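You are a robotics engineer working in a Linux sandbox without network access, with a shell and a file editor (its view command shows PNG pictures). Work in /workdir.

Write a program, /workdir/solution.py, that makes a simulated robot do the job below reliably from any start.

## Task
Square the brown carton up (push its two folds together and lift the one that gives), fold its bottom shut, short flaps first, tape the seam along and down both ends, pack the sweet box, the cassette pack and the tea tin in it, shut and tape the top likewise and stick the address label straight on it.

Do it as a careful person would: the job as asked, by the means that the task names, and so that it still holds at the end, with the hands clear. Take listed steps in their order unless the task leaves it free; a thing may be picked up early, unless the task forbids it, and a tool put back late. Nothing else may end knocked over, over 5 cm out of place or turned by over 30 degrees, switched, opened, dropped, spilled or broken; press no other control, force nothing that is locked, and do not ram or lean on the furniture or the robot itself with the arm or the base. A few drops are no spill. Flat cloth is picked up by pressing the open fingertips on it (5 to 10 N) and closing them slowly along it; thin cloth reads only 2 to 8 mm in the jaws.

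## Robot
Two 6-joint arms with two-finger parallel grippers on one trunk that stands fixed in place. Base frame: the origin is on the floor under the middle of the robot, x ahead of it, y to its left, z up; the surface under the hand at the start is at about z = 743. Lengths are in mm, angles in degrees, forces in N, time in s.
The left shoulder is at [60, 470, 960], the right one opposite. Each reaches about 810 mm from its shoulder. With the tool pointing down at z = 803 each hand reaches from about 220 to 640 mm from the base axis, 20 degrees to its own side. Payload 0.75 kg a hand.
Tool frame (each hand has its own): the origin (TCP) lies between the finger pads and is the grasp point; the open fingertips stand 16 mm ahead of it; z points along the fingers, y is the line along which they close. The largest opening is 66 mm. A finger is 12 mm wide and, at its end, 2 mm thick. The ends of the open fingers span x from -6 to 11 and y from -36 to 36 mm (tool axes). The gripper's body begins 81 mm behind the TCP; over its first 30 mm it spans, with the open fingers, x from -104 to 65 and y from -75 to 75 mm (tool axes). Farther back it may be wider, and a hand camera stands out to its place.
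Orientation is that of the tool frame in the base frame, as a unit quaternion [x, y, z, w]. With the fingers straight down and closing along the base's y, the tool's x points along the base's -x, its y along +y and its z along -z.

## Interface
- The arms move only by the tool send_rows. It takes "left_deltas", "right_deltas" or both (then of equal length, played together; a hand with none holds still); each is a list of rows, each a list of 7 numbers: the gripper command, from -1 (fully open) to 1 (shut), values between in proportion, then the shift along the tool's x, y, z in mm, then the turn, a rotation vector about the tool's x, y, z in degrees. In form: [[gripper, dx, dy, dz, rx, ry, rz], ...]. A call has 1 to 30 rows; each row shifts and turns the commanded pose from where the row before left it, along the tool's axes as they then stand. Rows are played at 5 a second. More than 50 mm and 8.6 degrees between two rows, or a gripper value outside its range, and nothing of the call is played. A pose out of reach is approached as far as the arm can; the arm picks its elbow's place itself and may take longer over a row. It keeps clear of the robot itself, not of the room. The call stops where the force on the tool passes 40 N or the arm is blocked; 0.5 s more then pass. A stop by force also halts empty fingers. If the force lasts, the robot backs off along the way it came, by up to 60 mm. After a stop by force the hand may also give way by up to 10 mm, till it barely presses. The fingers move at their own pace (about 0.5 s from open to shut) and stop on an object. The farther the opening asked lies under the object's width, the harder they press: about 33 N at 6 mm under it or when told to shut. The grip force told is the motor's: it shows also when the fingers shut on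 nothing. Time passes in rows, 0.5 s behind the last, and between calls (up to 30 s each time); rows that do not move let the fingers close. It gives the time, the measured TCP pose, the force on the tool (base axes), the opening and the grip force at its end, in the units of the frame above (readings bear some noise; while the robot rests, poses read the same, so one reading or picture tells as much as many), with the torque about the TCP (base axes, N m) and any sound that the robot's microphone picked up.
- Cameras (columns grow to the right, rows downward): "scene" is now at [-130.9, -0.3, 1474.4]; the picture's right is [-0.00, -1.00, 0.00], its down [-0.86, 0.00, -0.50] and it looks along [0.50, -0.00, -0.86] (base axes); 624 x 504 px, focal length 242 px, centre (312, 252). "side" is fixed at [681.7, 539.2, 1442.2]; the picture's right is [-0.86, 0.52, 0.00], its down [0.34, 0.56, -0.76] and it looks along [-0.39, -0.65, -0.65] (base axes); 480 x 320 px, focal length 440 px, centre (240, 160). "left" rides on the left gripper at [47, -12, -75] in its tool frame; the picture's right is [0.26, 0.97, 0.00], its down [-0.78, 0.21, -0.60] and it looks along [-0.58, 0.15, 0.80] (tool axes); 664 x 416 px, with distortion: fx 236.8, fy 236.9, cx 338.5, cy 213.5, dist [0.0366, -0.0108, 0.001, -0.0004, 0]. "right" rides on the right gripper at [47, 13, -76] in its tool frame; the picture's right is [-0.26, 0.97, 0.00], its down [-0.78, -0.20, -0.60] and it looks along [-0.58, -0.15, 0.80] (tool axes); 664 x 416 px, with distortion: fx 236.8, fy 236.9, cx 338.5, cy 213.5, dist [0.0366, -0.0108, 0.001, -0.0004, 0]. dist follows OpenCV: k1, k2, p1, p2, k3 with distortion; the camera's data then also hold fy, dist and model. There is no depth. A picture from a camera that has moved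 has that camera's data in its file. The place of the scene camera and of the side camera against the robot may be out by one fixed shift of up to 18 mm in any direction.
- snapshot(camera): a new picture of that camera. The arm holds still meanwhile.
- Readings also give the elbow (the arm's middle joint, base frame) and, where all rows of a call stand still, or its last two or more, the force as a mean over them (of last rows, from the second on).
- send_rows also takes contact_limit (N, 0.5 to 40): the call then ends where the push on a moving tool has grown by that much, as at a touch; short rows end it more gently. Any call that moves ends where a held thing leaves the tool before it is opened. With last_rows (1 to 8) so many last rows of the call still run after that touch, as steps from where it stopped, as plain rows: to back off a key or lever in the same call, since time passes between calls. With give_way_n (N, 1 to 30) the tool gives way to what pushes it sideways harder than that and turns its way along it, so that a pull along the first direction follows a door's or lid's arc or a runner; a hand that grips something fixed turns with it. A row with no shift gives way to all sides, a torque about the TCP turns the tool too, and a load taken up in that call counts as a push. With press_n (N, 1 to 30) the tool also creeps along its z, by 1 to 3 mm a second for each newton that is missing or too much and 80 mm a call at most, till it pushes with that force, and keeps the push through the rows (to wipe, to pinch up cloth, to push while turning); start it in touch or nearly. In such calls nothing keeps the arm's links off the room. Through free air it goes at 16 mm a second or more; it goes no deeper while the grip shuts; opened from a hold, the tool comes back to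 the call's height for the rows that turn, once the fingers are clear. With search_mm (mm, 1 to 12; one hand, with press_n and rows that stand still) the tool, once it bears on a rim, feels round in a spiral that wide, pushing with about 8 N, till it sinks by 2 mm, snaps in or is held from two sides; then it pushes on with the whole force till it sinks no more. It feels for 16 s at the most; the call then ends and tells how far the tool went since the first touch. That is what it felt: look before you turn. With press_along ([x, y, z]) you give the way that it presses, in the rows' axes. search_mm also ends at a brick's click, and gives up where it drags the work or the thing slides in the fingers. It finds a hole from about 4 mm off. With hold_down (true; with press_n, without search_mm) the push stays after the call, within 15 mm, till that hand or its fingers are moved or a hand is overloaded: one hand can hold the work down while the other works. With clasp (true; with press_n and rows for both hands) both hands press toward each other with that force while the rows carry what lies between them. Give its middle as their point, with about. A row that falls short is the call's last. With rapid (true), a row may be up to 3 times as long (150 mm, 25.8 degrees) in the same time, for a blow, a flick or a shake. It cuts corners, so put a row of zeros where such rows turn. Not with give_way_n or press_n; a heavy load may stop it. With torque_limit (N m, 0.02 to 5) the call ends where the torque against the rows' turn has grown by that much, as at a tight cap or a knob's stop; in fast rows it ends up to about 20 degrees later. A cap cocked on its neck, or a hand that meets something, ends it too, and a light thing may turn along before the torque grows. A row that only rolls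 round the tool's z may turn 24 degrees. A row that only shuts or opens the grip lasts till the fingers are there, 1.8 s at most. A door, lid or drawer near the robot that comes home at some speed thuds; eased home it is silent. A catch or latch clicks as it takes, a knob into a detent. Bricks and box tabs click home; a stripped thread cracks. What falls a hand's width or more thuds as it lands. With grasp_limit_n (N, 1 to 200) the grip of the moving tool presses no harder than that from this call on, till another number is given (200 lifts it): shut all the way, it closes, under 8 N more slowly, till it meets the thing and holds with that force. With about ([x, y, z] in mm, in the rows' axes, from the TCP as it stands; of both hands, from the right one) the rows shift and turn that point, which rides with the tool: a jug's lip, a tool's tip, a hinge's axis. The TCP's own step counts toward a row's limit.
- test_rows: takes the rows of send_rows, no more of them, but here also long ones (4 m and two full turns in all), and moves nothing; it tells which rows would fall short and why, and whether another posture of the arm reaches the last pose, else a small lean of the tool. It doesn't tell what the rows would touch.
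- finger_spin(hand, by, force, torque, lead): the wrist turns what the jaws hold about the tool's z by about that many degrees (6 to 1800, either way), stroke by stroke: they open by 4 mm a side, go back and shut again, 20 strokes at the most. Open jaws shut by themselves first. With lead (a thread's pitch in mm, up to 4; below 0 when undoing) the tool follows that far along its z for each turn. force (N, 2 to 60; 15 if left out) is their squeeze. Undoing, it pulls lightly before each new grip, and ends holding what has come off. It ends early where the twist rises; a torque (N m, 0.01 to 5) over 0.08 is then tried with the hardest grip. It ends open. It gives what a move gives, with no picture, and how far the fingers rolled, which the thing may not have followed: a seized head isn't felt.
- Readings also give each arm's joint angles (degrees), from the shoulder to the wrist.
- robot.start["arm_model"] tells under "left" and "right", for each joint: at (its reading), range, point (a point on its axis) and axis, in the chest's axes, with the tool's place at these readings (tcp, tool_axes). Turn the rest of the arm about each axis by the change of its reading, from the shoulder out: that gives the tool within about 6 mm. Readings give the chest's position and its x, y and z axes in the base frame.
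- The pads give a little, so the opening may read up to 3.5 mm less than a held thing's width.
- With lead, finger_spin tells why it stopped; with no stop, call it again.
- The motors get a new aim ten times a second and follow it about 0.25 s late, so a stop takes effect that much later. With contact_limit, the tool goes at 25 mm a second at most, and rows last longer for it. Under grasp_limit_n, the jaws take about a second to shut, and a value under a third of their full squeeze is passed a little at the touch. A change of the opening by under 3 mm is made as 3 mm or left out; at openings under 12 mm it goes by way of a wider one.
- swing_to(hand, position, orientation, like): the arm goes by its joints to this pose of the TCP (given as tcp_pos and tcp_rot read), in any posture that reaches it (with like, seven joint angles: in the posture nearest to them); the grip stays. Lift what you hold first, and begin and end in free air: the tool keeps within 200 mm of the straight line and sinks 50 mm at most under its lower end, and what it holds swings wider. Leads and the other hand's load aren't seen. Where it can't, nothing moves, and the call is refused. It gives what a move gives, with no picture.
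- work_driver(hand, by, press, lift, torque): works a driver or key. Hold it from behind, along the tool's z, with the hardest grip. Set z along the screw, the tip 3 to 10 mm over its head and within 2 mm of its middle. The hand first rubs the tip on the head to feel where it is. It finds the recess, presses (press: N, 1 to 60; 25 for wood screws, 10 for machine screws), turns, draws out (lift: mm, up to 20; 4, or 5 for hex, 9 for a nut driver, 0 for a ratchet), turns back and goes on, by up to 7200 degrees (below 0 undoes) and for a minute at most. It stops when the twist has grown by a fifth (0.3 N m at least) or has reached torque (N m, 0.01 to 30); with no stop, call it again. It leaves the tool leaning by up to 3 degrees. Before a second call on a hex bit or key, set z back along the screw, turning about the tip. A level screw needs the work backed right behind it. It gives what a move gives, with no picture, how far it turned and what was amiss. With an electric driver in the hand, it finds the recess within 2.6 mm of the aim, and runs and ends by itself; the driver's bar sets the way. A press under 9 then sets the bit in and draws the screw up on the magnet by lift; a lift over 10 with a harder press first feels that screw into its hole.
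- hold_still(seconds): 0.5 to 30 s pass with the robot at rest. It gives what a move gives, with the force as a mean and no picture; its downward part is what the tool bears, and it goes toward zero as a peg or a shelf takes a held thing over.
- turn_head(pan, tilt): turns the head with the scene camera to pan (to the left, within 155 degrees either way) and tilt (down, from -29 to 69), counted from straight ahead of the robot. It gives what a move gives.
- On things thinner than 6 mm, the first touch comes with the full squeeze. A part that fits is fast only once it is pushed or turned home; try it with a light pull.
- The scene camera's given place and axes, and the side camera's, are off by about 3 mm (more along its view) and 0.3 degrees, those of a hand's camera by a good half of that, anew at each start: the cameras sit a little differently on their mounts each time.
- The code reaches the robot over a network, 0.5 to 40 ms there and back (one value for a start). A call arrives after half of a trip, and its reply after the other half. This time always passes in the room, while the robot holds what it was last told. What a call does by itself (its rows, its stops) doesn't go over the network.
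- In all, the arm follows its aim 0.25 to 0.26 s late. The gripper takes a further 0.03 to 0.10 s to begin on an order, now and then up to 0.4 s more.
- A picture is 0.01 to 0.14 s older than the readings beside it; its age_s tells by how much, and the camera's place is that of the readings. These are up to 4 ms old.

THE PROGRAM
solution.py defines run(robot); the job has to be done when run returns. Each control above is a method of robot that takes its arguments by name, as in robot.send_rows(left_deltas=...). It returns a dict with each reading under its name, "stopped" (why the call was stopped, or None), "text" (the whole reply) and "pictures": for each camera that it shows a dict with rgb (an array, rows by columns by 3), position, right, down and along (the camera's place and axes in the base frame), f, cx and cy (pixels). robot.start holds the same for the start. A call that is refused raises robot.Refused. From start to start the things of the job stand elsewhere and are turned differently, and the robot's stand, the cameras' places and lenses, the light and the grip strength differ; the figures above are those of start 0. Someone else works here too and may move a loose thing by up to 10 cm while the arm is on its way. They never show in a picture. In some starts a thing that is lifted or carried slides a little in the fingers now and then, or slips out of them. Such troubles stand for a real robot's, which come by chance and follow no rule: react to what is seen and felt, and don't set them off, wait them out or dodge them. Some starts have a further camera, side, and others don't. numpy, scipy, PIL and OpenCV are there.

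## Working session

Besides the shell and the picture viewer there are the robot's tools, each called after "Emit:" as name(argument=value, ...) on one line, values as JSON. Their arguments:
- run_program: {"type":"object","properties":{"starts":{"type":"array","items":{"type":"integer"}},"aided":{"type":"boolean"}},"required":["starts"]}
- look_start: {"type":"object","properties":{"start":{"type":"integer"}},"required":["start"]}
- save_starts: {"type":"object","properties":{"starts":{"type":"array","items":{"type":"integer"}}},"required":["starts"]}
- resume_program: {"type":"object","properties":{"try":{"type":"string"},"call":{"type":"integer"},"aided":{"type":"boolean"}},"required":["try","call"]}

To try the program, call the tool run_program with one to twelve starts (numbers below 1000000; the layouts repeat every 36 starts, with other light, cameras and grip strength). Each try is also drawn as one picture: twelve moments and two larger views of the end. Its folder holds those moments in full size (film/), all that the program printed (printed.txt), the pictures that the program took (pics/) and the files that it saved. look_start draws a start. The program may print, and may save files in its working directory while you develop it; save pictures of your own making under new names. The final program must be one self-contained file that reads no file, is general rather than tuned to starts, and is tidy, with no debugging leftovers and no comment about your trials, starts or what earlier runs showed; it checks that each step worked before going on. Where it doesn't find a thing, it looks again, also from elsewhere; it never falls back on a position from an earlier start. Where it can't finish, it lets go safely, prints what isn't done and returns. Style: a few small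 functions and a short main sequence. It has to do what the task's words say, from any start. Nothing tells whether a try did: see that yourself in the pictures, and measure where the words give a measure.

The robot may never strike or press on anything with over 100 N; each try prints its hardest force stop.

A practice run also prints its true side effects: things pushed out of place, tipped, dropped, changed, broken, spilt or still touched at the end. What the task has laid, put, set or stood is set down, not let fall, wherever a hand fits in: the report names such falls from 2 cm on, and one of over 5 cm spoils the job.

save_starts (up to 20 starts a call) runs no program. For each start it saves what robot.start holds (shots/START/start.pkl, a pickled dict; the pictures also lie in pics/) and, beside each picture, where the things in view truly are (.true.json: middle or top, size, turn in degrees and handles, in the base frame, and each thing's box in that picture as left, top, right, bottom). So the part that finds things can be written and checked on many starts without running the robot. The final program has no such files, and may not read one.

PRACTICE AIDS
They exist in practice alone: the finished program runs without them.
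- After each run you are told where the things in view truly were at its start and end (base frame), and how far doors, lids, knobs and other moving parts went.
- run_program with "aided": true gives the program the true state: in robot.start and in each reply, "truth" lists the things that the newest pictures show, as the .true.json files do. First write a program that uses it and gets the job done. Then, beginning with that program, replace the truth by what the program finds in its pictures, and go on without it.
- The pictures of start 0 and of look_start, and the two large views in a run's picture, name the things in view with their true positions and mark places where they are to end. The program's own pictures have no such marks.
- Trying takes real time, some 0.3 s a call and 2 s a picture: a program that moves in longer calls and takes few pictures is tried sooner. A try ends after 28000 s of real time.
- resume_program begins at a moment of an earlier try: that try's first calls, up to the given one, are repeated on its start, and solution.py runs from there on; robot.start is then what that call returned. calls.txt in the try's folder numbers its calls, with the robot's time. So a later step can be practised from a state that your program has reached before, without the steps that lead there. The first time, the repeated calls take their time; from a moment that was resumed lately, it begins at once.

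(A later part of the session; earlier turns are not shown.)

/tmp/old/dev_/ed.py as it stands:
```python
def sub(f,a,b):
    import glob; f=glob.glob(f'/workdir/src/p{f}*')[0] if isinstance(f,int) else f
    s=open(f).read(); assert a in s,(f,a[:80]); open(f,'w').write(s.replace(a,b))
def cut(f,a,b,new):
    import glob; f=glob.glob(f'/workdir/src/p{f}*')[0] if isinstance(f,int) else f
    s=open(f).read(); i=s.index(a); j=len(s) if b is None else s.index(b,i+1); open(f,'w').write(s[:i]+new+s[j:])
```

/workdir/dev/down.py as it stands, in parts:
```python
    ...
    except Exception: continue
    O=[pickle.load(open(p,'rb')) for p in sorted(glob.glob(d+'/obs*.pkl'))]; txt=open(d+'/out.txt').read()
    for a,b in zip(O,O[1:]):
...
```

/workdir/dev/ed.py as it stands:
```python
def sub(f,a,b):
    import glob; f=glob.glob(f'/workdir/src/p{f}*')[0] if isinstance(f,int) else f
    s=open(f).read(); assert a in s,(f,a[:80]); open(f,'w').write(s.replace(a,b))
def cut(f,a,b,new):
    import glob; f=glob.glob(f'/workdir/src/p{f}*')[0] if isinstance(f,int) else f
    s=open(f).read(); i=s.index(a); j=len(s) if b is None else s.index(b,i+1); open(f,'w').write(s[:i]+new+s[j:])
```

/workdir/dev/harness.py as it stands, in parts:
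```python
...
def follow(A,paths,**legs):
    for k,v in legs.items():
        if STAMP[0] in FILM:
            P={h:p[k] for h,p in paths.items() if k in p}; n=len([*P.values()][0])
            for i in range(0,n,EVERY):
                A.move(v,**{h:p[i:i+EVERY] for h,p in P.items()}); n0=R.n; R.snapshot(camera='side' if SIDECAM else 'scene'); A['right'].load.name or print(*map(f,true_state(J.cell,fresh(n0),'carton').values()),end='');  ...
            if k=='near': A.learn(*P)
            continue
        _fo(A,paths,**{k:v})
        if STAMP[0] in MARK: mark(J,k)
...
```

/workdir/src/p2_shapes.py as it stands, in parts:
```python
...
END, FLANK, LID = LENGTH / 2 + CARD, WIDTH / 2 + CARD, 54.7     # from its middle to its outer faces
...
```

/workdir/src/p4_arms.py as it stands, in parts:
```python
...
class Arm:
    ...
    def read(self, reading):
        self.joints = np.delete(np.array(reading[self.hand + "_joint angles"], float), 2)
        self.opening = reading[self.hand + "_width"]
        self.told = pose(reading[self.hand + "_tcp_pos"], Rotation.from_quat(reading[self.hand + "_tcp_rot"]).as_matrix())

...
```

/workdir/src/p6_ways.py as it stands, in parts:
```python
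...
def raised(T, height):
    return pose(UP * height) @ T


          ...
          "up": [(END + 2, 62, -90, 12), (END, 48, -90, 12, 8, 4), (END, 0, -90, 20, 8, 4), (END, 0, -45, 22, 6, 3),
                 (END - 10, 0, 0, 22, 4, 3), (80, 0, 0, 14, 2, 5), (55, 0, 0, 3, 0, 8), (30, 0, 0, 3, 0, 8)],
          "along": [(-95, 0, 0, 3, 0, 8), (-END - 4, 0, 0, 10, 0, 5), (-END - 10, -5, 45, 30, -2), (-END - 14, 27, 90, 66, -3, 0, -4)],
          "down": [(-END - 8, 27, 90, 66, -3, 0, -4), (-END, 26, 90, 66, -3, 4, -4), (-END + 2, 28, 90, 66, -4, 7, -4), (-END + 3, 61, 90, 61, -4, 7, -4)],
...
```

View /workdir/v/a.png

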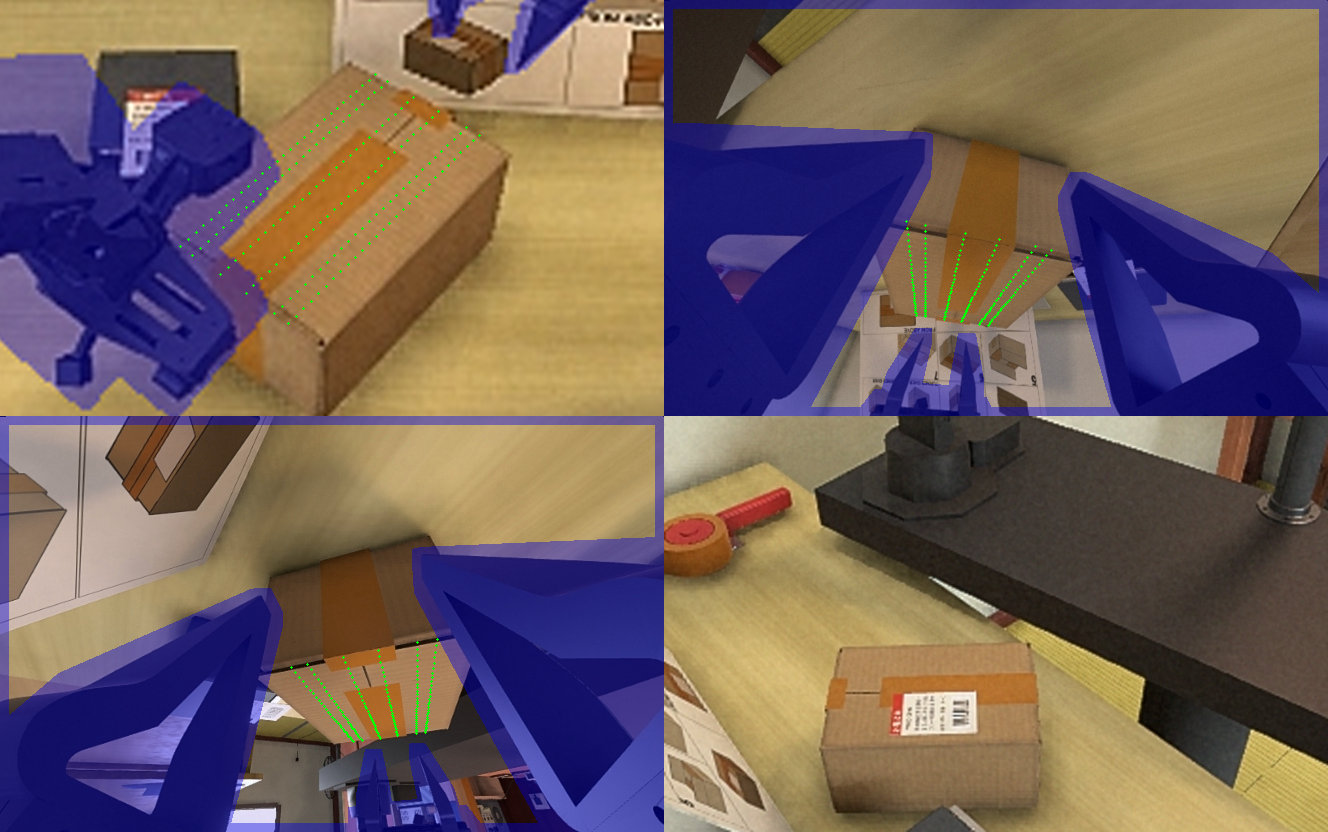

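```bash
cd /workdir; grep -o "\[gaps[^]]*\]" runs/1[0-3]*/out.txt | sed 's/runs\///; s/\/out.txt//' | tr '\n' ' '; echo; cp solution.py bak/final135.py; ./mk TRUTH=0 CK=runs/135_start405/ck19.pkl FILM=19 STOP=20 MAXF=0 DOG=900
```

```text
107_start23:[gaps 136 (52 51)] 107_start6:[gaps 22 (52 10)] 113_start9:[gaps 22 (52 10)] 118_start42:[gaps 22 (52 10)] 118_start42:[gaps 22 (52 10)] 118_start42:[gaps 22 (52 10)] 118_start42:[gaps 22 (52 10)] 118_start47:[gaps 17 (52 20)] 118_start47:[gaps 17 (52 20)] 119_start42:[gaps 22 (52 10)] 129_start2063:[gaps 22 (52 10)] 135_start405:[gaps 15 (-49 -21)] 135_start405:[gaps 17 (-51 -19)] 135_start405:[gaps 16 (-53 -23)] 135_start405:[gaps 15 (-51 -23)] 
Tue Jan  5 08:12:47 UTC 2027
resume at call 420
```

Emit:
resume_program(try="135_start405", call=420, aided=true)

```text
start 405: the program did not end by itself; ended at 895 s after 55 calls; force stops 0; side effects: carton back top is still touched; carton is still touched; picture: runs/136_start405/film.png
truly, at the start (base frame, mm): brown carton middle [302.0, -318.0, 732.0], turned -73.0 degrees; sweet box middle [380.0, -128.0, 749.0], turned -10.0 degrees; brown carton inside top [257.0, -332.0, 809.0], turned -73.0 degrees; cassette pack middle [360.0, 113.0, 766.0], turned 176.0 degrees; tea tin middle [334.0, -1.0, 766.0], turned 135.0 degrees; address label middle [485.0, -13.0, 806.0], turned -96.0 degrees; brown carton back top flap middle [432.0, -436.0, 741.0], turned to 0.0 degrees (shut 90.0, open 0.0); brown carton back wall middle [345.0, -462.0, 741.0], turned to 178.0 degrees (shut 90.0, open 0.0); label feeder middle [523.0, -17.0, 768.0], turned -96.0 degrees; brown carton left top flap middle [376.0, -260.0, 739.0], turned to 0.0 degrees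 (shut 90.0, open 0.0); brown carton left wall middle [292.0, -285.0, 739.0], turned to 2.0 degrees (shut 90.0, open 0.0); brown carton leaflet middle [631.0, -397.0, 863.0], turned -105.0 degrees; brown carton back bottom flap middle [257.0, -488.0, 741.0], turned to 0.0 degrees (shut 90.0, open 0.0); brown carton front top flap middle [390.0, -292.0, 732.0], turned to 0.0 degrees (shut 90.0, open 0.0); brown carton left bottom flap middle [208.0, -310.0, 739.0], turned to 0.0 degrees (shut 90.0, open 0.0); brown carton front bottom flap middle [215.0, -344.0, 732.0], turned to 0.0 degrees (shut 90.0, open 0.0)
truly, at the end (base frame, mm): brown carton middle [466.0, -85.0, 785.0], turned -50.0 degrees; sweet box middle [407.0, -101.0, 756.0], turned 138.0 degrees; address label middle [515.0, -15.0, 806.0], turned -99.0 degrees; brown carton back top flap middle [377.0, -159.0, 838.0], turned to 90.3 degrees (shut 90.0, open 0.0); brown carton front top flap middle [445.0, -103.0, 865.0], turned to 45.5 degrees (shut 90.0, open 0.0); brown carton right top flap middle [454.0, -191.0, 835.0], turned to 90.0 degrees (shut 90.0, open 0.0); brown carton left top flap middle [360.0, -78.0, 835.0], turned to 90.0 degrees (shut 90.0, open 0.0); brown carton back wall middle [348.0, -183.0, 785.0], turned to 90.0 degrees (shut 90.0, open 0.0); label feeder middle [552.0, -21.0, 768.0], turned -99.0 degrees; brown carton right wall middle [478.0, -220.0, 785.0], turned to 90.0 degrees (shut 90.0, open 0.0); brown carton left wall middle [335.0, -48.0, 785.0], turned to 90.0 degrees (shut 90.0, open 0.0); brown carton right bottom flap middle [454.0, -191.0, 736.0], turned to 89.9 degrees (shut 90.0, open 0.0); brown carton leaflet middle [631.0, -397.0, 863.0], turned -105.0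 degrees
truly, parts that move: brown carton back top flap turns from 90 (shut) to 0 (open) degrees: 0 at the start, -99.9 to 90.3 on the way, 90.3 at the end; brown carton back wall turns from 90 (shut) to 0 (open) degrees: 178 at the start, 45 to 178 on the way, 90 at the end; brown carton left top flap turns from 90 (shut) to 0 (open) degrees: 0 at the start, 0 to 94.2 on the way, 90 at the end; brown carton left wall turns from 90 (shut) to 0 (open) degrees: 2 at the start, 2 to 135 on the way, 90 at the end; brown carton back bottom flap turns from 90 (shut) to 0 (open) degrees: 0 at the start, -1.4 to 90.5 on the way, 90.2 at the end; brown carton front top flap turns from 90 (shut) to 0 (open) degrees: 0 at the start, -90.5 to 90.3 on the way, 45.5 at the end; brown carton left bottom flap turns from 90 (shut) to 0 (open) degrees: 0 at the start, 0 to 160.6 on the way, 89.9 at the end; brown carton front bottom flap turns from 90 (shut) to 0 (open) degrees: 0 at the start, -1 to 90.6 on the way, 90.2 at the end
```

```bash
cd /workdir && grep -h "rol\|gaps\|held" runs/136_start405/out.txt | cut -c1-150
```

```text
(no output)
```

```bash
cd /workdir && cp bak/final135.py solution.py; ls -la --time-style=full-iso runs/136_start405 | cut -c24-120; cat runs/136_start405/out.txt | cut -c1-200 | tail -30; tail -5 runs/136_start405/printed.txt; tail -3 runs/136_start405/calls.txt; cat dev/dog.py; uptime; ps aux --sort=-%cpu | head -5 | cut -c1-200; free -m
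```

```text
ent    4096 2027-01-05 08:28:31.865735608 +0000 .
ent   12288 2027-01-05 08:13:02.525701641 +0000 ..
ent   10079 1970-01-01 00:00:00.000000000 +0000 calls.txt
ent    4121 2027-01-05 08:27:10.993751029 +0000 ck19.pkl
ent    4096 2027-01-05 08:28:31.837735606 +0000 film
ent 1168826 1970-01-01 00:00:00.000000000 +0000 film.png
ent  314095 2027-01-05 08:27:20.520323591 +0000 obs001.pkl
ent  314923 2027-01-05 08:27:35.368530196 +0000 obs002.pkl
ent  334484 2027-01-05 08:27:50.648378045 +0000 obs003.pkl
ent    1551 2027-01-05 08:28:02.369734529 +0000 out.txt
ent    4096 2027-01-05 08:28:02.362895527 +0000 pics
ent       0 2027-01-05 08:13:02.799571725 +0000 printed.txt
ent  120484 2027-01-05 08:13:02.531206691 +0000 solution.py
19:tape@421 (90) (-56 87 46 86) (401 -148 -52 0) m touch 0 10 (1 -1 -4)(-3 1 -3) (5 0 -2)(0 0 -1) 90.0
(90) (-56 87 46 86) (401 -148 -52 0) m touch 1 12 (-3 6 2)(-2 0 -1) (5 1 -2)(-1 0 -2) 90.0
(90) (-56 87 46 86) (401 -148 -52 0) m touch 2 14 (-4 6 2)(-1 1 1) (6 1 -2)(0 -1 -1) 90.0
(90) (-56 87 46 86) (401 -148 -52 0) m touch 3 16 (-5 8 0)(-1 0 0) (8 -2 0)(0 -1 -1) 90.0
(90) (-56 87 46 86) (401 -148 -52 0) m carry 0 18 (-4 7 1)(-1 0 0) (9 -3 0)(0 -1 -1) 90.0
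(90) (-56 87 46 86) (407 -134 -50 0) m carry 1 20 (0 -5 -3)(-2 -1 -1) (-3 -6 1)(0 -1 0) 90.0
(90) (-56 87 46 86) (407 -134 -50 0) m carry 2 22 (1 -5 0)(-2 0 -2) (-3 -6 1)(0 0 0) 90.0
(90) (-56 87 46 86) (407 -134 -50 0) m leave 0 24 (0 -4 -3)(-2 0 -2) (-5 -1 0)(1 0 0) 90.0
(90) (-56 87 46 86) (407 -134 -50 0) m leave 1 26 (3 -5 -3)(-1 1 -5) (-5 -1 1)(0 0 0) 90.0
(90) (-56 87 46 86) (407 -134 -50 0) m leave 2 28 (3 -6 -2)(-1 1 -4) (-5 -1 1)(1 0 0) 90.0
(90) (-56 87 46 86) (407 -134 -50 0) m fold 0 42 (6 -6 -3)(-1 -1 -2) (0 0 3)(-1 -1 -2) 90.0
(90) (-41 87 46 86) (407 -134 -50 0) m fold 1 44 (8 -4 -2)(3 4 -6) (-1 -1 -4)(0 -1 -1) 90.0
(90) (-23 87 46 86) (407 -134 -50 0) m fold 2 46 (8 -4 -3)(3 4 -7) (-2 -2 -4)(-1 0 -1) 90.0
(90) (0 87 46 86) (407 -134 -50 0) m fold 3 48 (8 -5 -3)(3 4 -7) (-4 -4 0)(-1 0 -1) 90.0
(90) (22 87 46 86) (407 -134 -50 0) m fold 4 50 (7 -4 -4)(3 4 -7) (-5 -4 2)(0 0 0) 90.0
(90) (45 87 46 86) (407 -134 -50 0) m fold 5 52 (8 -5 -4)(3 4 -7) (-6 -5 2)(0 -1 1) 90.0
(90) (68 88 46 88) (407 -134 -50 0) m fold 6 54 (8 -5 -3)(3 4 -6) (-1 -1 7)(1 0 -2) 90.0
473 894.2 s send_rows
474 894.2 s snapshot
475 895.2 s send_rows
import threading as _th, os as _os
_dog=_th.Timer(900,lambda:_os._exit(3)); _dog.daemon=True; _dog.start()
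 08:29:19 up 1 day,  8:23,  0 users,  load average: 0.04, 0.04, 0.21
USER       PID %CPU %MEM    VSZ   RSS TTY      STAT START   TIME COMMAND
root     19804  0.4  0.0      0     0 ?        I    Jan04   3:05 [kdamond.0]
root         1  0.4  0.3  69480 15876 ?        S<Ll Jan04   8:54 /process_api --firecracker-init --addr 0.0.0.0:2024 --max-ws-buffer-size 32768 --block-local-connections --log-vsock-port 5002 --contro
root     26724  0.0  0.0      0     0 ?        I    07:32   0:01 [kworker/0:2-virtio_vsock]
               total        used        free      shared  buff/cache   available
Mem:            3984         436        3451          13         392        3548
Swap:              0           0           0
```

```bash
cd /workdir; sed -i 's/        if STAMP\[0\] in FILM:/        if STAMP[0] in FILM or k in FILM:/' dev/harness.py; ./mk TRUTH=0 CK=runs/135_start405/ck19.pkl "FILM='near','up'" MARK=19 STOP=20 MAXF=0 DOG=1800
```

```text
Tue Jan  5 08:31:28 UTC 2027
resume at call 420
```

Emit:
resume_program(try="135_start405", call=420, aided=true)

```text
start 405: the program ran to its end; ended at 1037 s after 107 calls; force stops 0; side effects: none; picture: runs/137_start405/film.png
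truly, at the start (base frame, mm): brown carton middle [302.0, -318.0, 732.0], turned -73.0 degrees; sweet box middle [380.0, -128.0, 749.0], turned -10.0 degrees; brown carton inside top [257.0, -332.0, 809.0], turned -73.0 degrees; cassette pack middle [360.0, 113.0, 766.0], turned 176.0 degrees; tea tin middle [334.0, -1.0, 766.0], turned 135.0 degrees; address label middle [485.0, -13.0, 806.0], turned -96.0 degrees; brown carton back top flap middle [432.0, -436.0, 741.0], turned to 0.0 degrees (shut 90.0, open 0.0); brown carton back wall middle [345.0, -462.0, 741.0], turned to 178.0 degrees (shut 90.0, open 0.0); label feeder middle [523.0, -17.0, 768.0], turned -96.0 degrees; brown carton left top flap middle [376.0, -260.0, 739.0], turned to 0.0 degrees (shut 90.0, open 0.0); brown carton left wall middle [292.0, -285.0, 739.0], turned to 2.0 degrees (shut 90.0, open 0.0); brown carton leaflet middle [631.0, -397.0, 863.0], turned -105.0 degrees; brown carton back bottom flap middle [257.0, -488.0, 741.0], turned to 0.0 degrees (shut 90.0, open 0.0); brown carton front top flap middle [390.0, -292.0, 732.0], turned to 0.0 degrees (shut 90.0, open 0.0); brown carton left bottom flap middle [208.0, -310.0, 739.0], turned to 0.0 degrees (shut 90.0, open 0.0); brown carton front bottom flap middle [215.0, -344.0, 732.0], turned to 0.0 degrees (shut 90.0, open 0.0)
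truly, at the end (base frame, mm): brown carton middle [465.0, -83.0, 785.0], turned -50.0 degrees; address label middle [515.0, -15.0, 806.0], turned -99.0 degrees; brown carton right wall middle [478.0, -218.0, 785.0], turned to 90.0 degrees (shut 90.0, open 0.0); brown carton left wall middle [334.0, -47.0, 785.0], turned to 90.0 degrees (shut 90.0, open 0.0); brown carton right top flap middle [454.0, -189.0, 835.0], turned to 90.0 degrees (shut 90.0, open 0.0); brown carton left top flap middle [359.0, -76.0, 835.0], turned to 90.0 degrees (shut 90.0, open 0.0); brown carton leaflet middle [631.0, -397.0, 863.0], turned -105.0 degrees; brown carton back top flap middle [377.0, -157.0, 838.0], turned to 90.2 degrees (shut 90.0, open 0.0); brown carton front top flap middle [436.0, -108.0, 838.0], turned to 90.3 degrees (shut 90.0, open 0.0); brown carton back wall middle [347.0, -182.0, 785.0], turned to 90.0 degrees (shut 90.0, open 0.0); label feeder middle [552.0, -21.0, 768.0], turned -99.0 degrees
truly, parts that move: brown carton back top flap turns from 90 (shut) to 0 (open) degrees: 0 at the start, -56 to 90.3 on the way, 90.2 at the end; brown carton back wall turns from 90 (shut) to 0 (open) degrees: 178 at the start, 90 to 178 on the way, 90 at the end; brown carton left top flap turns from 90 (shut) to 0 (open) degrees: 0 at the start, 0 to 90 on the way, 90 at the end; brown carton left wall turns from 90 (shut) to 0 (open) degrees: 2 at the start, 2 to 90 on the way, 90 at the end; brown carton back bottom flap turns from 90 (shut) to 0 (open) degrees: 0 at the start, 0 to 90.2 on the way, 90.2 at the end; brown carton front top flap turns from 90 (shut) to 0 (open) degrees: 0 at the start, 0 to 90.3 on the way, 90.3 at the end; brown carton left bottom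 flap turns from 90 (shut) to 0 (open) degrees: 0 at the start, 0 to 89.9 on the way, 89.9 at the end; brown carton front bottom flap turns from 90 (shut) to 0 (open) degrees: 0 at the start, 0 to 0 on the way, 0 at the end
```

```bash
cd /workdir && cp bak/final135.py solution.py; grep -h "rol\|gaps\|held" runs/137_start405/out.txt | cut -c1-150
```

```text
 m press 57 (1 -2 19)(0 0 -1) (-4 -3 -6)(3 2 5) rol (157 5 -13) 91 (-54 -16 21) 21.8
 m near 0 59 (1 -2 19)(0 0 -1) (-4 -2 -5)(2 1 4) rol (155 6 -16) 91 (-55 -16 21) 21.8
 m near 1 61 (1 -2 18)(0 0 -1) (0 0 -2)(1 0 -1) rol (152 1 -62) 90 (-54 -16 20) 21.8
 m up 0 63 (1 -2 19)(0 0 -1) (5 3 -5)(0 -2 3) rol (131 1 -59) 91 (-54 -16 21) 21.8
[64 rip, snap, rip]  m up 1 65 (2 -2 20)(0 0 -1) (3 -4 -7)(4 -1 10) rol (129 10 -39) 92 (-55 -15 21) 22.8
[66 rip]  m up 2 67 (2 -2 19)(0 0 -1) (-3 -6 -4)(0 3 11) rol (120 11 9) 93 (-55 -16 21) 22.8
 m up 3 69 (2 -2 20)(0 0 -1) (5 4 0)(-3 3 5) rol (101 6 14) 103 (-55 -16 21) 22.1
 m up 4 71 (2 -1 20)(0 0 -1) (2 3 -1)(-2 1 1) rol (87 2 16) 107 (-56 -16 21) 21.8
 m up 5 73 (2 -2 19)(0 0 -1) (1 1 -6)(0 2 -1) rol (68 2 15) 106 (-56 -16 21) 21.8
[74 snap, rip]  m up 6 75 (1 -2 18)(0 0 -1) (-2 -2 4)(1 4 -1) rol (49 3 15) 105 (-57 -16 20) 21.8
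[76 rip]  m up 7 77 (2 -0 20)(0 0 -1) (5 4 3)(-3 1 -1) rol (22 -2 16) 105 (-56 -16 21) 21.8
 m aside 78 (-2 2 26)(-1 0 0) (4 1 2)(-3 1 -2) rol (23 0 16) 105 (-56 -16 21) 21.8
[79 rip, rip, rip, rip]  m along 81 (-1 2 28)(-1 0 0) (1 -8 -4)(1 1 2) rol (-141 0 -17) 90 (-54 -18 20) 21.8
[82 rip, snap, rip]  m down 82 (-2 2 27)(-1 0 0) (-5 12 -6)(3 -2 -5) rol (-130 -5 -74) 90 (-54 -18 20) 22.4
[83 snap]  m cut 83 (-1 2 28)(-1 0 0) (0 1 -7)(1 0 6) rol (-178 0 37) 92 (-55 -17 20) 22.4
[gaps 17 (-53 -21)] FAILED the tape has gaps tape
```

```bash
cd /workdir && python3 - <<'EOF'
exec(open('/workdir/dev/ed.py').read())
sub(6,"(END - 10, 0, 0, 22, 4, 3), (80, 0, 0, 14, 2, 5), (55, 0, 0, 3, 0, 8), (30, 0, 0, 3, 0, 8)],","(END - 10, 0, 0, 22, 4, 6), (80, 0, 0, 14, 2, 9), (55, 0, 0, 3, 0, 9), (30, 0, 0, 3, 0, 9)],")
sub(6,'"along": [(-95, 0, 0, 3, 0, 8),','"along": [(-95, 0, 0, 3, 0, 9),')
EOF
cat > /tmp/x.py <<'EOF'
_tp=tape_path
def tape_path(B,g): return _tp(raised(B,2),g)
EOF
./mk TRUTH=0 CK=runs/135_start405/ck19.pkl MARK=19 STOP=20 MAXF=0 DOG=1800 X=/tmp/x.py
```

```text
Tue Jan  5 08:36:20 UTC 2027
resume at call 420
```

Emit:
resume_program(try="135_start405", call=420, aided=true)

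```text
start 405: the program ran to its end; ended at 1037 s after 90 calls; force stops 0; side effects: none; picture: runs/138_start405/film.png
truly, at the start (base frame, mm): brown carton middle [302.0, -318.0, 732.0], turned -73.0 degrees; sweet box middle [380.0, -128.0, 749.0], turned -10.0 degrees; brown carton inside top [257.0, -332.0, 809.0], turned -73.0 degrees; cassette pack middle [360.0, 113.0, 766.0], turned 176.0 degrees; tea tin middle [334.0, -1.0, 766.0], turned 135.0 degrees; address label middle [485.0, -13.0, 806.0], turned -96.0 degrees; brown carton back top flap middle [432.0, -436.0, 741.0], turned to 0.0 degrees (shut 90.0, open 0.0); brown carton back wall middle [345.0, -462.0, 741.0], turned to 178.0 degrees (shut 90.0, open 0.0); label feeder middle [523.0, -17.0, 768.0], turned -96.0 degrees; brown carton left top flap middle [376.0, -260.0, 739.0], turned to 0.0 degrees (shut 90.0, open 0.0); brown carton left wall middle [292.0, -285.0, 739.0], turned to 2.0 degrees (shut 90.0, open 0.0); brown carton leaflet middle [631.0, -397.0, 863.0], turned -105.0 degrees; brown carton back bottom flap middle [257.0, -488.0, 741.0], turned to 0.0 degrees (shut 90.0, open 0.0); brown carton front top flap middle [390.0, -292.0, 732.0], turned to 0.0 degrees (shut 90.0, open 0.0); brown carton left bottom flap middle [208.0, -310.0, 739.0], turned to 0.0 degrees (shut 90.0, open 0.0); brown carton front bottom flap middle [215.0, -344.0, 732.0], turned to 0.0 degrees (shut 90.0, open 0.0)
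truly, at the end (base frame, mm): brown carton middle [465.0, -84.0, 785.0], turned -50.0 degrees; address label middle [515.0, -15.0, 806.0], turned -99.0 degrees; brown carton right wall middle [478.0, -219.0, 785.0], turned to 90.0 degrees (shut 90.0, open 0.0); brown carton left wall middle [334.0, -48.0, 785.0], turned to 90.0 degrees (shut 90.0, open 0.0); brown carton right top flap middle [454.0, -190.0, 835.0], turned to 90.0 degrees (shut 90.0, open 0.0); brown carton left top flap middle [359.0, -78.0, 835.0], turned to 90.0 degrees (shut 90.0, open 0.0); brown carton leaflet middle [631.0, -397.0, 863.0], turned -105.0 degrees; brown carton back top flap middle [377.0, -159.0, 838.0], turned to 90.2 degrees (shut 90.0, open 0.0); brown carton front top flap middle [436.0, -109.0, 838.0], turned to 90.3 degrees (shut 90.0, open 0.0); brown carton back wall middle [348.0, -183.0, 785.0], turned to 90.0 degrees (shut 90.0, open 0.0); label feeder middle [552.0, -21.0, 768.0], turned -99.0 degrees
truly, parts that move: brown carton back top flap turns from 90 (shut) to 0 (open) degrees: 0 at the start, -56 to 90.3 on the way, 90.2 at the end; brown carton back wall turns from 90 (shut) to 0 (open) degrees: 178 at the start, 90 to 178 on the way, 90 at the end; brown carton left top flap turns from 90 (shut) to 0 (open) degrees: 0 at the start, 0 to 90 on the way, 90 at the end; brown carton left wall turns from 90 (shut) to 0 (open) degrees: 2 at the start, 2 to 90 on the way, 90 at the end; brown carton back bottom flap turns from 90 (shut) to 0 (open) degrees: 0 at the start, 0 to 90.2 on the way, 90.2 at the end; brown carton front top flap turns from 90 (shut) to 0 (open) degrees: 0 at the start, 0 to 90.3 on the way, 90.3 at the end; brown carton left bottom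 flap turns from 90 (shut) to 0 (open) degrees: 0 at the start, 0 to 89.9 on the way, 89.9 at the end; brown carton front bottom flap turns from 90 (shut) to 0 (open) degrees: 0 at the start, 0 to 0 on the way, 0 at the end
```

```bash
cd /workdir && cp bak/final135.py solution.py; grep -h "rol\|gaps\|held" runs/138_start405/out.txt | cut -c1-150
```

```text
 m press 57 (2 -5 17)(0 -1 0) (-4 -3 -4)(2 2 5) rol (157 1 -11) 91 (-55 -16 20) 21.8
 m near 58 (3 -5 18)(0 -1 -1) (0 0 -2)(0 -1 1) rol (153 0 -59) 90 (-55 -16 21) 21.8
[59 rip, rip] [60 rip, rip]  m up 60 (4 -4 17)(0 -1 -1) (5 2 3)(-5 1 -4) rol (23 -3 15) 105 (-56 -16 21) 21.8
 m aside 61 (-2 2 25)(-2 0 -1) (4 1 2)(-5 1 -4) rol (23 -3 15) 105 (-56 -16 21) 21.8
[62 rip, rip, rip, rip]  m along 64 (-2 2 27)(-2 0 -1) (1 -8 -4)(0 3 4) rol (-142 4 -10) 90 (-54 -18 20) 21.8
[65 rip, snap, rip]  m down 65 (-3 2 26)(-2 0 -1) (-6 11 -6)(1 -1 -5) rol (-130 -4 -69) 90 (-54 -18 20) 22.4
[66 rip, snap]  m cut 66 (-3 2 29)(-2 0 -1) (0 1 -7)(1 0 6) rol (-176 0 40) 91 (-54 -17 20) 22.4
```

```bash
cd /workdir && ./mkfinal && cp solution.py bak/final139.py && cp -r src bak/src139; grep -n "open(\|truth\|print(" solution.py
```

```text
1954 lines
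1951:            print(f"Not done well: {purpose} ({flaw}).")
1953:            print(f"Not done: {purpose}, and all that follows it ({failure}).")
```

Emit:
run_program(starts=[423,424,425,426,427,428,429,430,431,432,433,434])

```text
start 423: the program ran to its end; ended at 1089 s after 546 calls; force stops 0; side effects: none; picture: runs/139_start423/film.png
truly, at the start (base frame, mm): brown carton middle [484.0, -235.0, 740.0], turned -55.0 degrees; sweet box middle [462.0, 60.0, 756.0], turned 52.0 degrees; brown carton inside top [445.0, -262.0, 817.0], turned -55.0 degrees; cassette pack middle [313.0, 37.0, 773.0], turned 5.0 degrees; tea tin middle [427.0, 193.0, 773.0], turned 27.0 degrees; address label middle [602.0, 33.0, 813.0], turned -60.0 degrees; brown carton left bottom flap middle [392.0, -256.0, 746.0], turned to 0.0 degrees (shut 90.0, open 0.0); brown carton front bottom flap middle [408.0, -287.0, 740.0], turned to 0.0 degrees (shut 90.0, open 0.0); brown carton left wall middle [464.0, -206.0, 746.0], turned to 2.0 degrees (shut 90.0, open 0.0); label feeder middle [635.0, 52.0, 776.0], turned -60.0 degrees; brown carton left top flap middle [535.0, -156.0, 746.0], turned to 0.0 degrees (shut 90.0, open 0.0); brown carton front top flap middle [559.0, -183.0, 740.0], turned to 0.0 degrees (shut 90.0, open 0.0); brown carton back bottom flap middle [494.0, -410.0, 749.0], turned to 0.0 degrees (shut 90.0, open 0.0); brown carton back wall middle [569.0, -358.0, 749.0], turned to 178.0 degrees (shut 90.0, open 0.0)
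truly, at the end (base frame, mm): brown carton middle [455.0, -100.0, 793.0], turned -39.0 degrees; sweet box middle [401.0, -128.0, 763.0], turned -32.0 degrees; brown carton inside top [407.0, -160.0, 746.0], turned -39.0 degrees; cassette pack middle [366.0, -165.0, 780.0], turned -32.0 degrees; tea tin middle [451.0, -219.0, 780.0], turned -11.0 degrees; address label middle [428.0, -133.0, 848.0], turned -128.0 degrees; brown carton back top flap middle [381.0, -189.0, 846.0], turned to 90.2 degrees (shut 90.0, open 0.0); brown carton back wall middle [357.0, -219.0, 793.0], turned to 89.2 degrees (shut 90.0, open 0.0); brown carton right top flap middle [464.0, -205.0, 842.0], turned to 89.9 degrees (shut 90.0, open 0.0); brown carton right wall middle [494.0, -230.0, 793.0], turned to 90.8 degrees (shut 90.0, open 0.0); red tape gun middle [608.0, -641.0, 767.0], turned 44.0 degrees
truly, parts that move: brown carton left bottom flap turns from 90 (shut) to 0 (open) degrees: 0 at the start, 0 to 161.3 on the way, 89.7 at the end; brown carton front bottom flap turns from 90 (shut) to 0 (open) degrees: 0 at the start, 0 to 90.9 on the way, 90 at the end; brown carton left wall turns from 90 (shut) to 0 (open) degrees: 2 at the start, 2 to 135 on the way, 90.8 at the end; brown carton left top flap turns from 90 (shut) to 0 (open) degrees: 0 at the start, 0 to 90 on the way, 89.9 at the end; brown carton front top flap turns from 90 (shut) to 0 (open) degrees: 0 at the start, -91.1 to 90.3 on the way, 90.3 at the end; brown carton back bottom flap turns from 90 (shut) to 0 (open) degrees: 0 at the start, 0 to 90.9 on the way, 90 at the end; brown carton back wall turns from 90 (shut) to 0 (open) degrees: 178 at the start, 45 to 178 on the way, 89.2 at the end; brown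 carton back top flap turns from 90 (shut) to 0 (open) degrees: 0 at the start, -101.5 to 90.3 on the way, 90.2 at the end

start 424: the program ran to its end; ended at 1043 s after 521 calls; force stops 0; side effects: none; picture: runs/139_start424/film.png
truly, at the start (base frame, mm): sweet box middle [378.0, 40.0, 755.0], turned -5.0 degrees; brown carton inside top [364.0, -150.0, 815.0], turned -97.0 degrees; cassette pack middle [358.0, 217.0, 772.0], turned 132.0 degrees; tea tin middle [526.0, 212.0, 772.0], turned 23.0 degrees; address label middle [561.0, 73.0, 812.0], turned -97.0 degrees; brown carton back wall middle [393.0, -304.0, 748.0], turned to 178.0 degrees (shut 90.0, open 0.0); brown carton back top flap middle [484.0, -315.0, 748.0], turned to 0.0 degrees (shut 90.0, open 0.0); brown carton front top flap middle [501.0, -166.0, 739.0], turned to 0.0 degrees (shut 90.0, open 0.0); brown carton left wall middle [415.0, -121.0, 745.0], turned to 2.0 degrees (shut 90.0, open 0.0); brown carton left top flap middle [501.0, -131.0, 745.0], turned to 0.0 degrees (shut 90.0, open 0.0); brown carton back bottom flap middle [302.0, -294.0, 748.0], turned to 0.0 degrees (shut 90.0, open 0.0); brown carton front bottom flap middle [320.0, -145.0, 739.0], turned to 0.0 degrees (shut 90.0, open 0.0); brown carton left bottom flap middle [328.0, -110.0, 745.0], turned to 0.0 degrees (shut 90.0, open 0.0); brown carton leaflet middle [736.0, -290.0, 870.0], turned -97.0 degrees; red tape gun middle [378.0, -545.0, 766.0], turned 3.0 degrees; label feeder middle [599.0, 69.0, 774.0], turned -97.0 degrees
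truly, at the end (base frame, mm): brown carton middle [458.0, -59.0, 792.0], turned -40.0 degrees; sweet box middle [401.0, -82.0, 762.0], turned -33.0 degrees; brown carton inside top [409.0, -118.0, 745.0], turned -40.0 degrees; cassette pack middle [366.0, -119.0, 779.0], turned 146.0 degrees; tea tin middle [451.0, -178.0, 779.0], turned -22.0 degrees; address label middle [433.0, -91.0, 847.0], turned -130.0 degrees; red tape gun middle [380.0, -543.0, 766.0], turned 2.0 degrees; brown carton back top flap middle [383.0, -147.0, 845.0], turned to 90.2 degrees (shut 90.0, open 0.0); brown carton back wall middle [359.0, -176.0, 792.0], turned to 89.3 degrees (shut 90.0, open 0.0); brown carton right top flap middle [466.0, -164.0, 841.0], turned to 89.9 degrees (shut 90.0, open 0.0); brown carton right wall middle [495.0, -189.0, 792.0], turned to 90.7 degrees (shut 90.0, open 0.0)
truly, parts that move: brown carton back wall turns from 90 (shut) to 0 (open) degrees: 178 at the start, 45 to 178 on the way, 89.3 at the end; brown carton back top flap turns from 90 (shut) to 0 (open) degrees: 0 at the start, -102 to 90.3 on the way, 90.2 at the end; brown carton front top flap turns from 90 (shut) to 0 (open) degrees: 0 at the start, -94.2 to 90.3 on the way, 90.2 at the end; brown carton left wall turns from 90 (shut) to 0 (open) degrees: 2 at the start, 2 to 135 on the way, 90.7 at the end; brown carton left top flap turns from 90 (shut) to 0 (open) degrees: 0 at the start, 0 to 91.4 on the way, 89.9 at the end; brown carton back bottom flap turns from 90 (shut) to 0 (open) degrees: 0 at the start, 0 to 91 on the way, 90 at the end; brown carton front bottom flap turns from 90 (shut) to 0 (open) degrees: 0 at the start, 0 to 91 on the way, 90 at the end; brown carton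 left bottom flap turns from 90 (shut) to 0 (open) degrees: 0 at the start, 0 to 161.4 on the way, 89.7 at the end

start 425: the program ran to its end; ended at 1405 s after 688 calls; force stops 3, the hardest at 45 N; side effects: none; picture: runs/139_start425/film.png
truly, at the start (base frame, mm): brown carton middle [367.0, -205.0, 751.0], turned -73.0 degrees; sweet box middle [563.0, -138.0, 767.0], turned 71.0 degrees; brown carton inside top [322.0, -219.0, 828.0], turned -73.0 degrees; cassette pack middle [342.0, 30.0, 784.0], turned -46.0 degrees; tea tin middle [425.0, 212.0, 784.0], turned -13.0 degrees; address label middle [559.0, 97.0, 824.0], turned -116.0 degrees; brown carton back wall middle [412.0, -348.0, 760.0], turned to 178.0 degrees (shut 90.0, open 0.0); brown carton back top flap middle [499.0, -321.0, 760.0], turned to 0.0 degrees (shut 90.0, open 0.0); brown carton back bottom flap middle [324.0, -375.0, 760.0], turned to 0.0 degrees (shut 90.0, open 0.0); brown carton left wall middle [357.0, -171.0, 757.0], turned to 2.0 degrees (shut 90.0, open 0.0); brown carton front top flap middle [455.0, -178.0, 751.0], turned to 0.0 degrees (shut 90.0, open 0.0); brown carton front bottom flap middle [280.0, -232.0, 751.0], turned to 0.0 degrees (shut 90.0, open 0.0); brown carton left top flap middle [441.0, -146.0, 757.0], turned to 0.0 degrees (shut 90.0, open 0.0); brown carton left bottom flap middle [274.0, -197.0, 757.0], turned to 0.0 degrees (shut 90.0, open 0.0); brown carton leaflet middle [733.0, -293.0, 882.0], turned -91.0 degrees; red tape gun middle [390.0, -611.0, 778.0], turned 3.0 degrees
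truly, at the end (base frame, mm): brown carton middle [454.0, -57.0, 804.0], turned -38.0 degrees; sweet box middle [402.0, -83.0, 774.0], turned 150.0 degrees; brown carton inside top [407.0, -117.0, 757.0], turned -38.0 degrees; cassette pack middle [366.0, -121.0, 791.0], turned -30.0 degrees; tea tin middle [452.0, -173.0, 791.0], turned -52.0 degrees; address label middle [395.0, -151.0, 859.0], turned -127.0 degrees; red tape gun middle [392.0, -610.0, 778.0], turned 2.0 degrees; brown carton back wall middle [358.0, -177.0, 804.0], turned to 89.5 degrees (shut 90.0, open 0.0); brown carton back top flap middle [382.0, -147.0, 857.0], turned to 90.2 degrees (shut 90.0, open 0.0); brown carton right top flap middle [465.0, -162.0, 853.0], turned to 89.9 degrees (shut 90.0, open 0.0); brown carton right wall middle [494.0, -186.0, 804.0], turned to 90.5 degrees (shut 90.0, open 0.0)
truly, parts that move: brown carton back wall turns from 90 (shut) to 0 (open) degrees: 178 at the start, 45 to 178 on the way, 89.5 at the end; brown carton back top flap turns from 90 (shut) to 0 (open) degrees: 0 at the start, -102.6 to 90.3 on the way, 90.2 at the end; brown carton back bottom flap turns from 90 (shut) to 0 (open) degrees: 0 at the start, 0 to 90.9 on the way, 90 at the end; brown carton left wall turns from 90 (shut) to 0 (open) degrees: 2 at the start, 2 to 135 on the way, 90.5 at the end; brown carton front top flap turns from 90 (shut) to 0 (open) degrees: 0 at the start, -96.3 to 90.3 on the way, 90.2 at the end; brown carton front bottom flap turns from 90 (shut) to 0 (open) degrees: 0 at the start, 0 to 90.7 on the way, 90 at the end; brown carton left top flap turns from 90 (shut) to 0 (open) degrees: 0 at the start, 0 to 91.4 on the way, 89.9 at the end; brown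 carton left bottom flap turns from 90 (shut) to 0 (open) degrees: 0 at the start, 0 to 162.1 on the way, 89.7 at the end

start 426: the program ran to its end; ended at 1077 s after 528 calls; force stops 0; side effects: none; picture: runs/139_start426/film.png
truly, at the start (base frame, mm): brown carton middle [450.0, -129.0, 738.0], turned -90.0 degrees; sweet box middle [336.0, 71.0, 754.0], turned 90.0 degrees; brown carton inside top [403.0, -128.0, 815.0], turned -90.0 degrees; cassette pack middle [433.0, 174.0, 771.0], turned 106.0 degrees; tea tin middle [453.0, 56.0, 771.0], turned -87.0 degrees; address label middle [567.0, 163.0, 811.0], turned -99.0 degrees; brown carton left bottom flap middle [363.0, -93.0, 745.0], turned to 0.0 degrees (shut 90.0, open 0.0); brown carton front bottom flap middle [359.0, -128.0, 738.0], turned to 0.0 degrees (shut 90.0, open 0.0); brown carton back bottom flap middle [358.0, -278.0, 747.0], turned to 0.0 degrees (shut 90.0, open 0.0); brown carton left wall middle [450.0, -93.0, 745.0], turned to 2.0 degrees (shut 90.0, open 0.0); brown carton back wall middle [449.0, -278.0, 747.0], turned to 178.0 degrees (shut 90.0, open 0.0); brown carton left top flap middle [538.0, -94.0, 745.0], turned to 0.0 degrees (shut 90.0, open 0.0); brown carton front top flap middle [542.0, -129.0, 738.0], turned to 0.0 degrees (shut 90.0, open 0.0); brown carton back top flap middle [541.0, -279.0, 747.0], turned to 0.0 degrees (shut 90.0, open 0.0); label feeder middle [605.0, 157.0, 774.0], turned -99.0 degrees; red tape gun middle [491.0, -462.0, 765.0], turned 18.0 degrees
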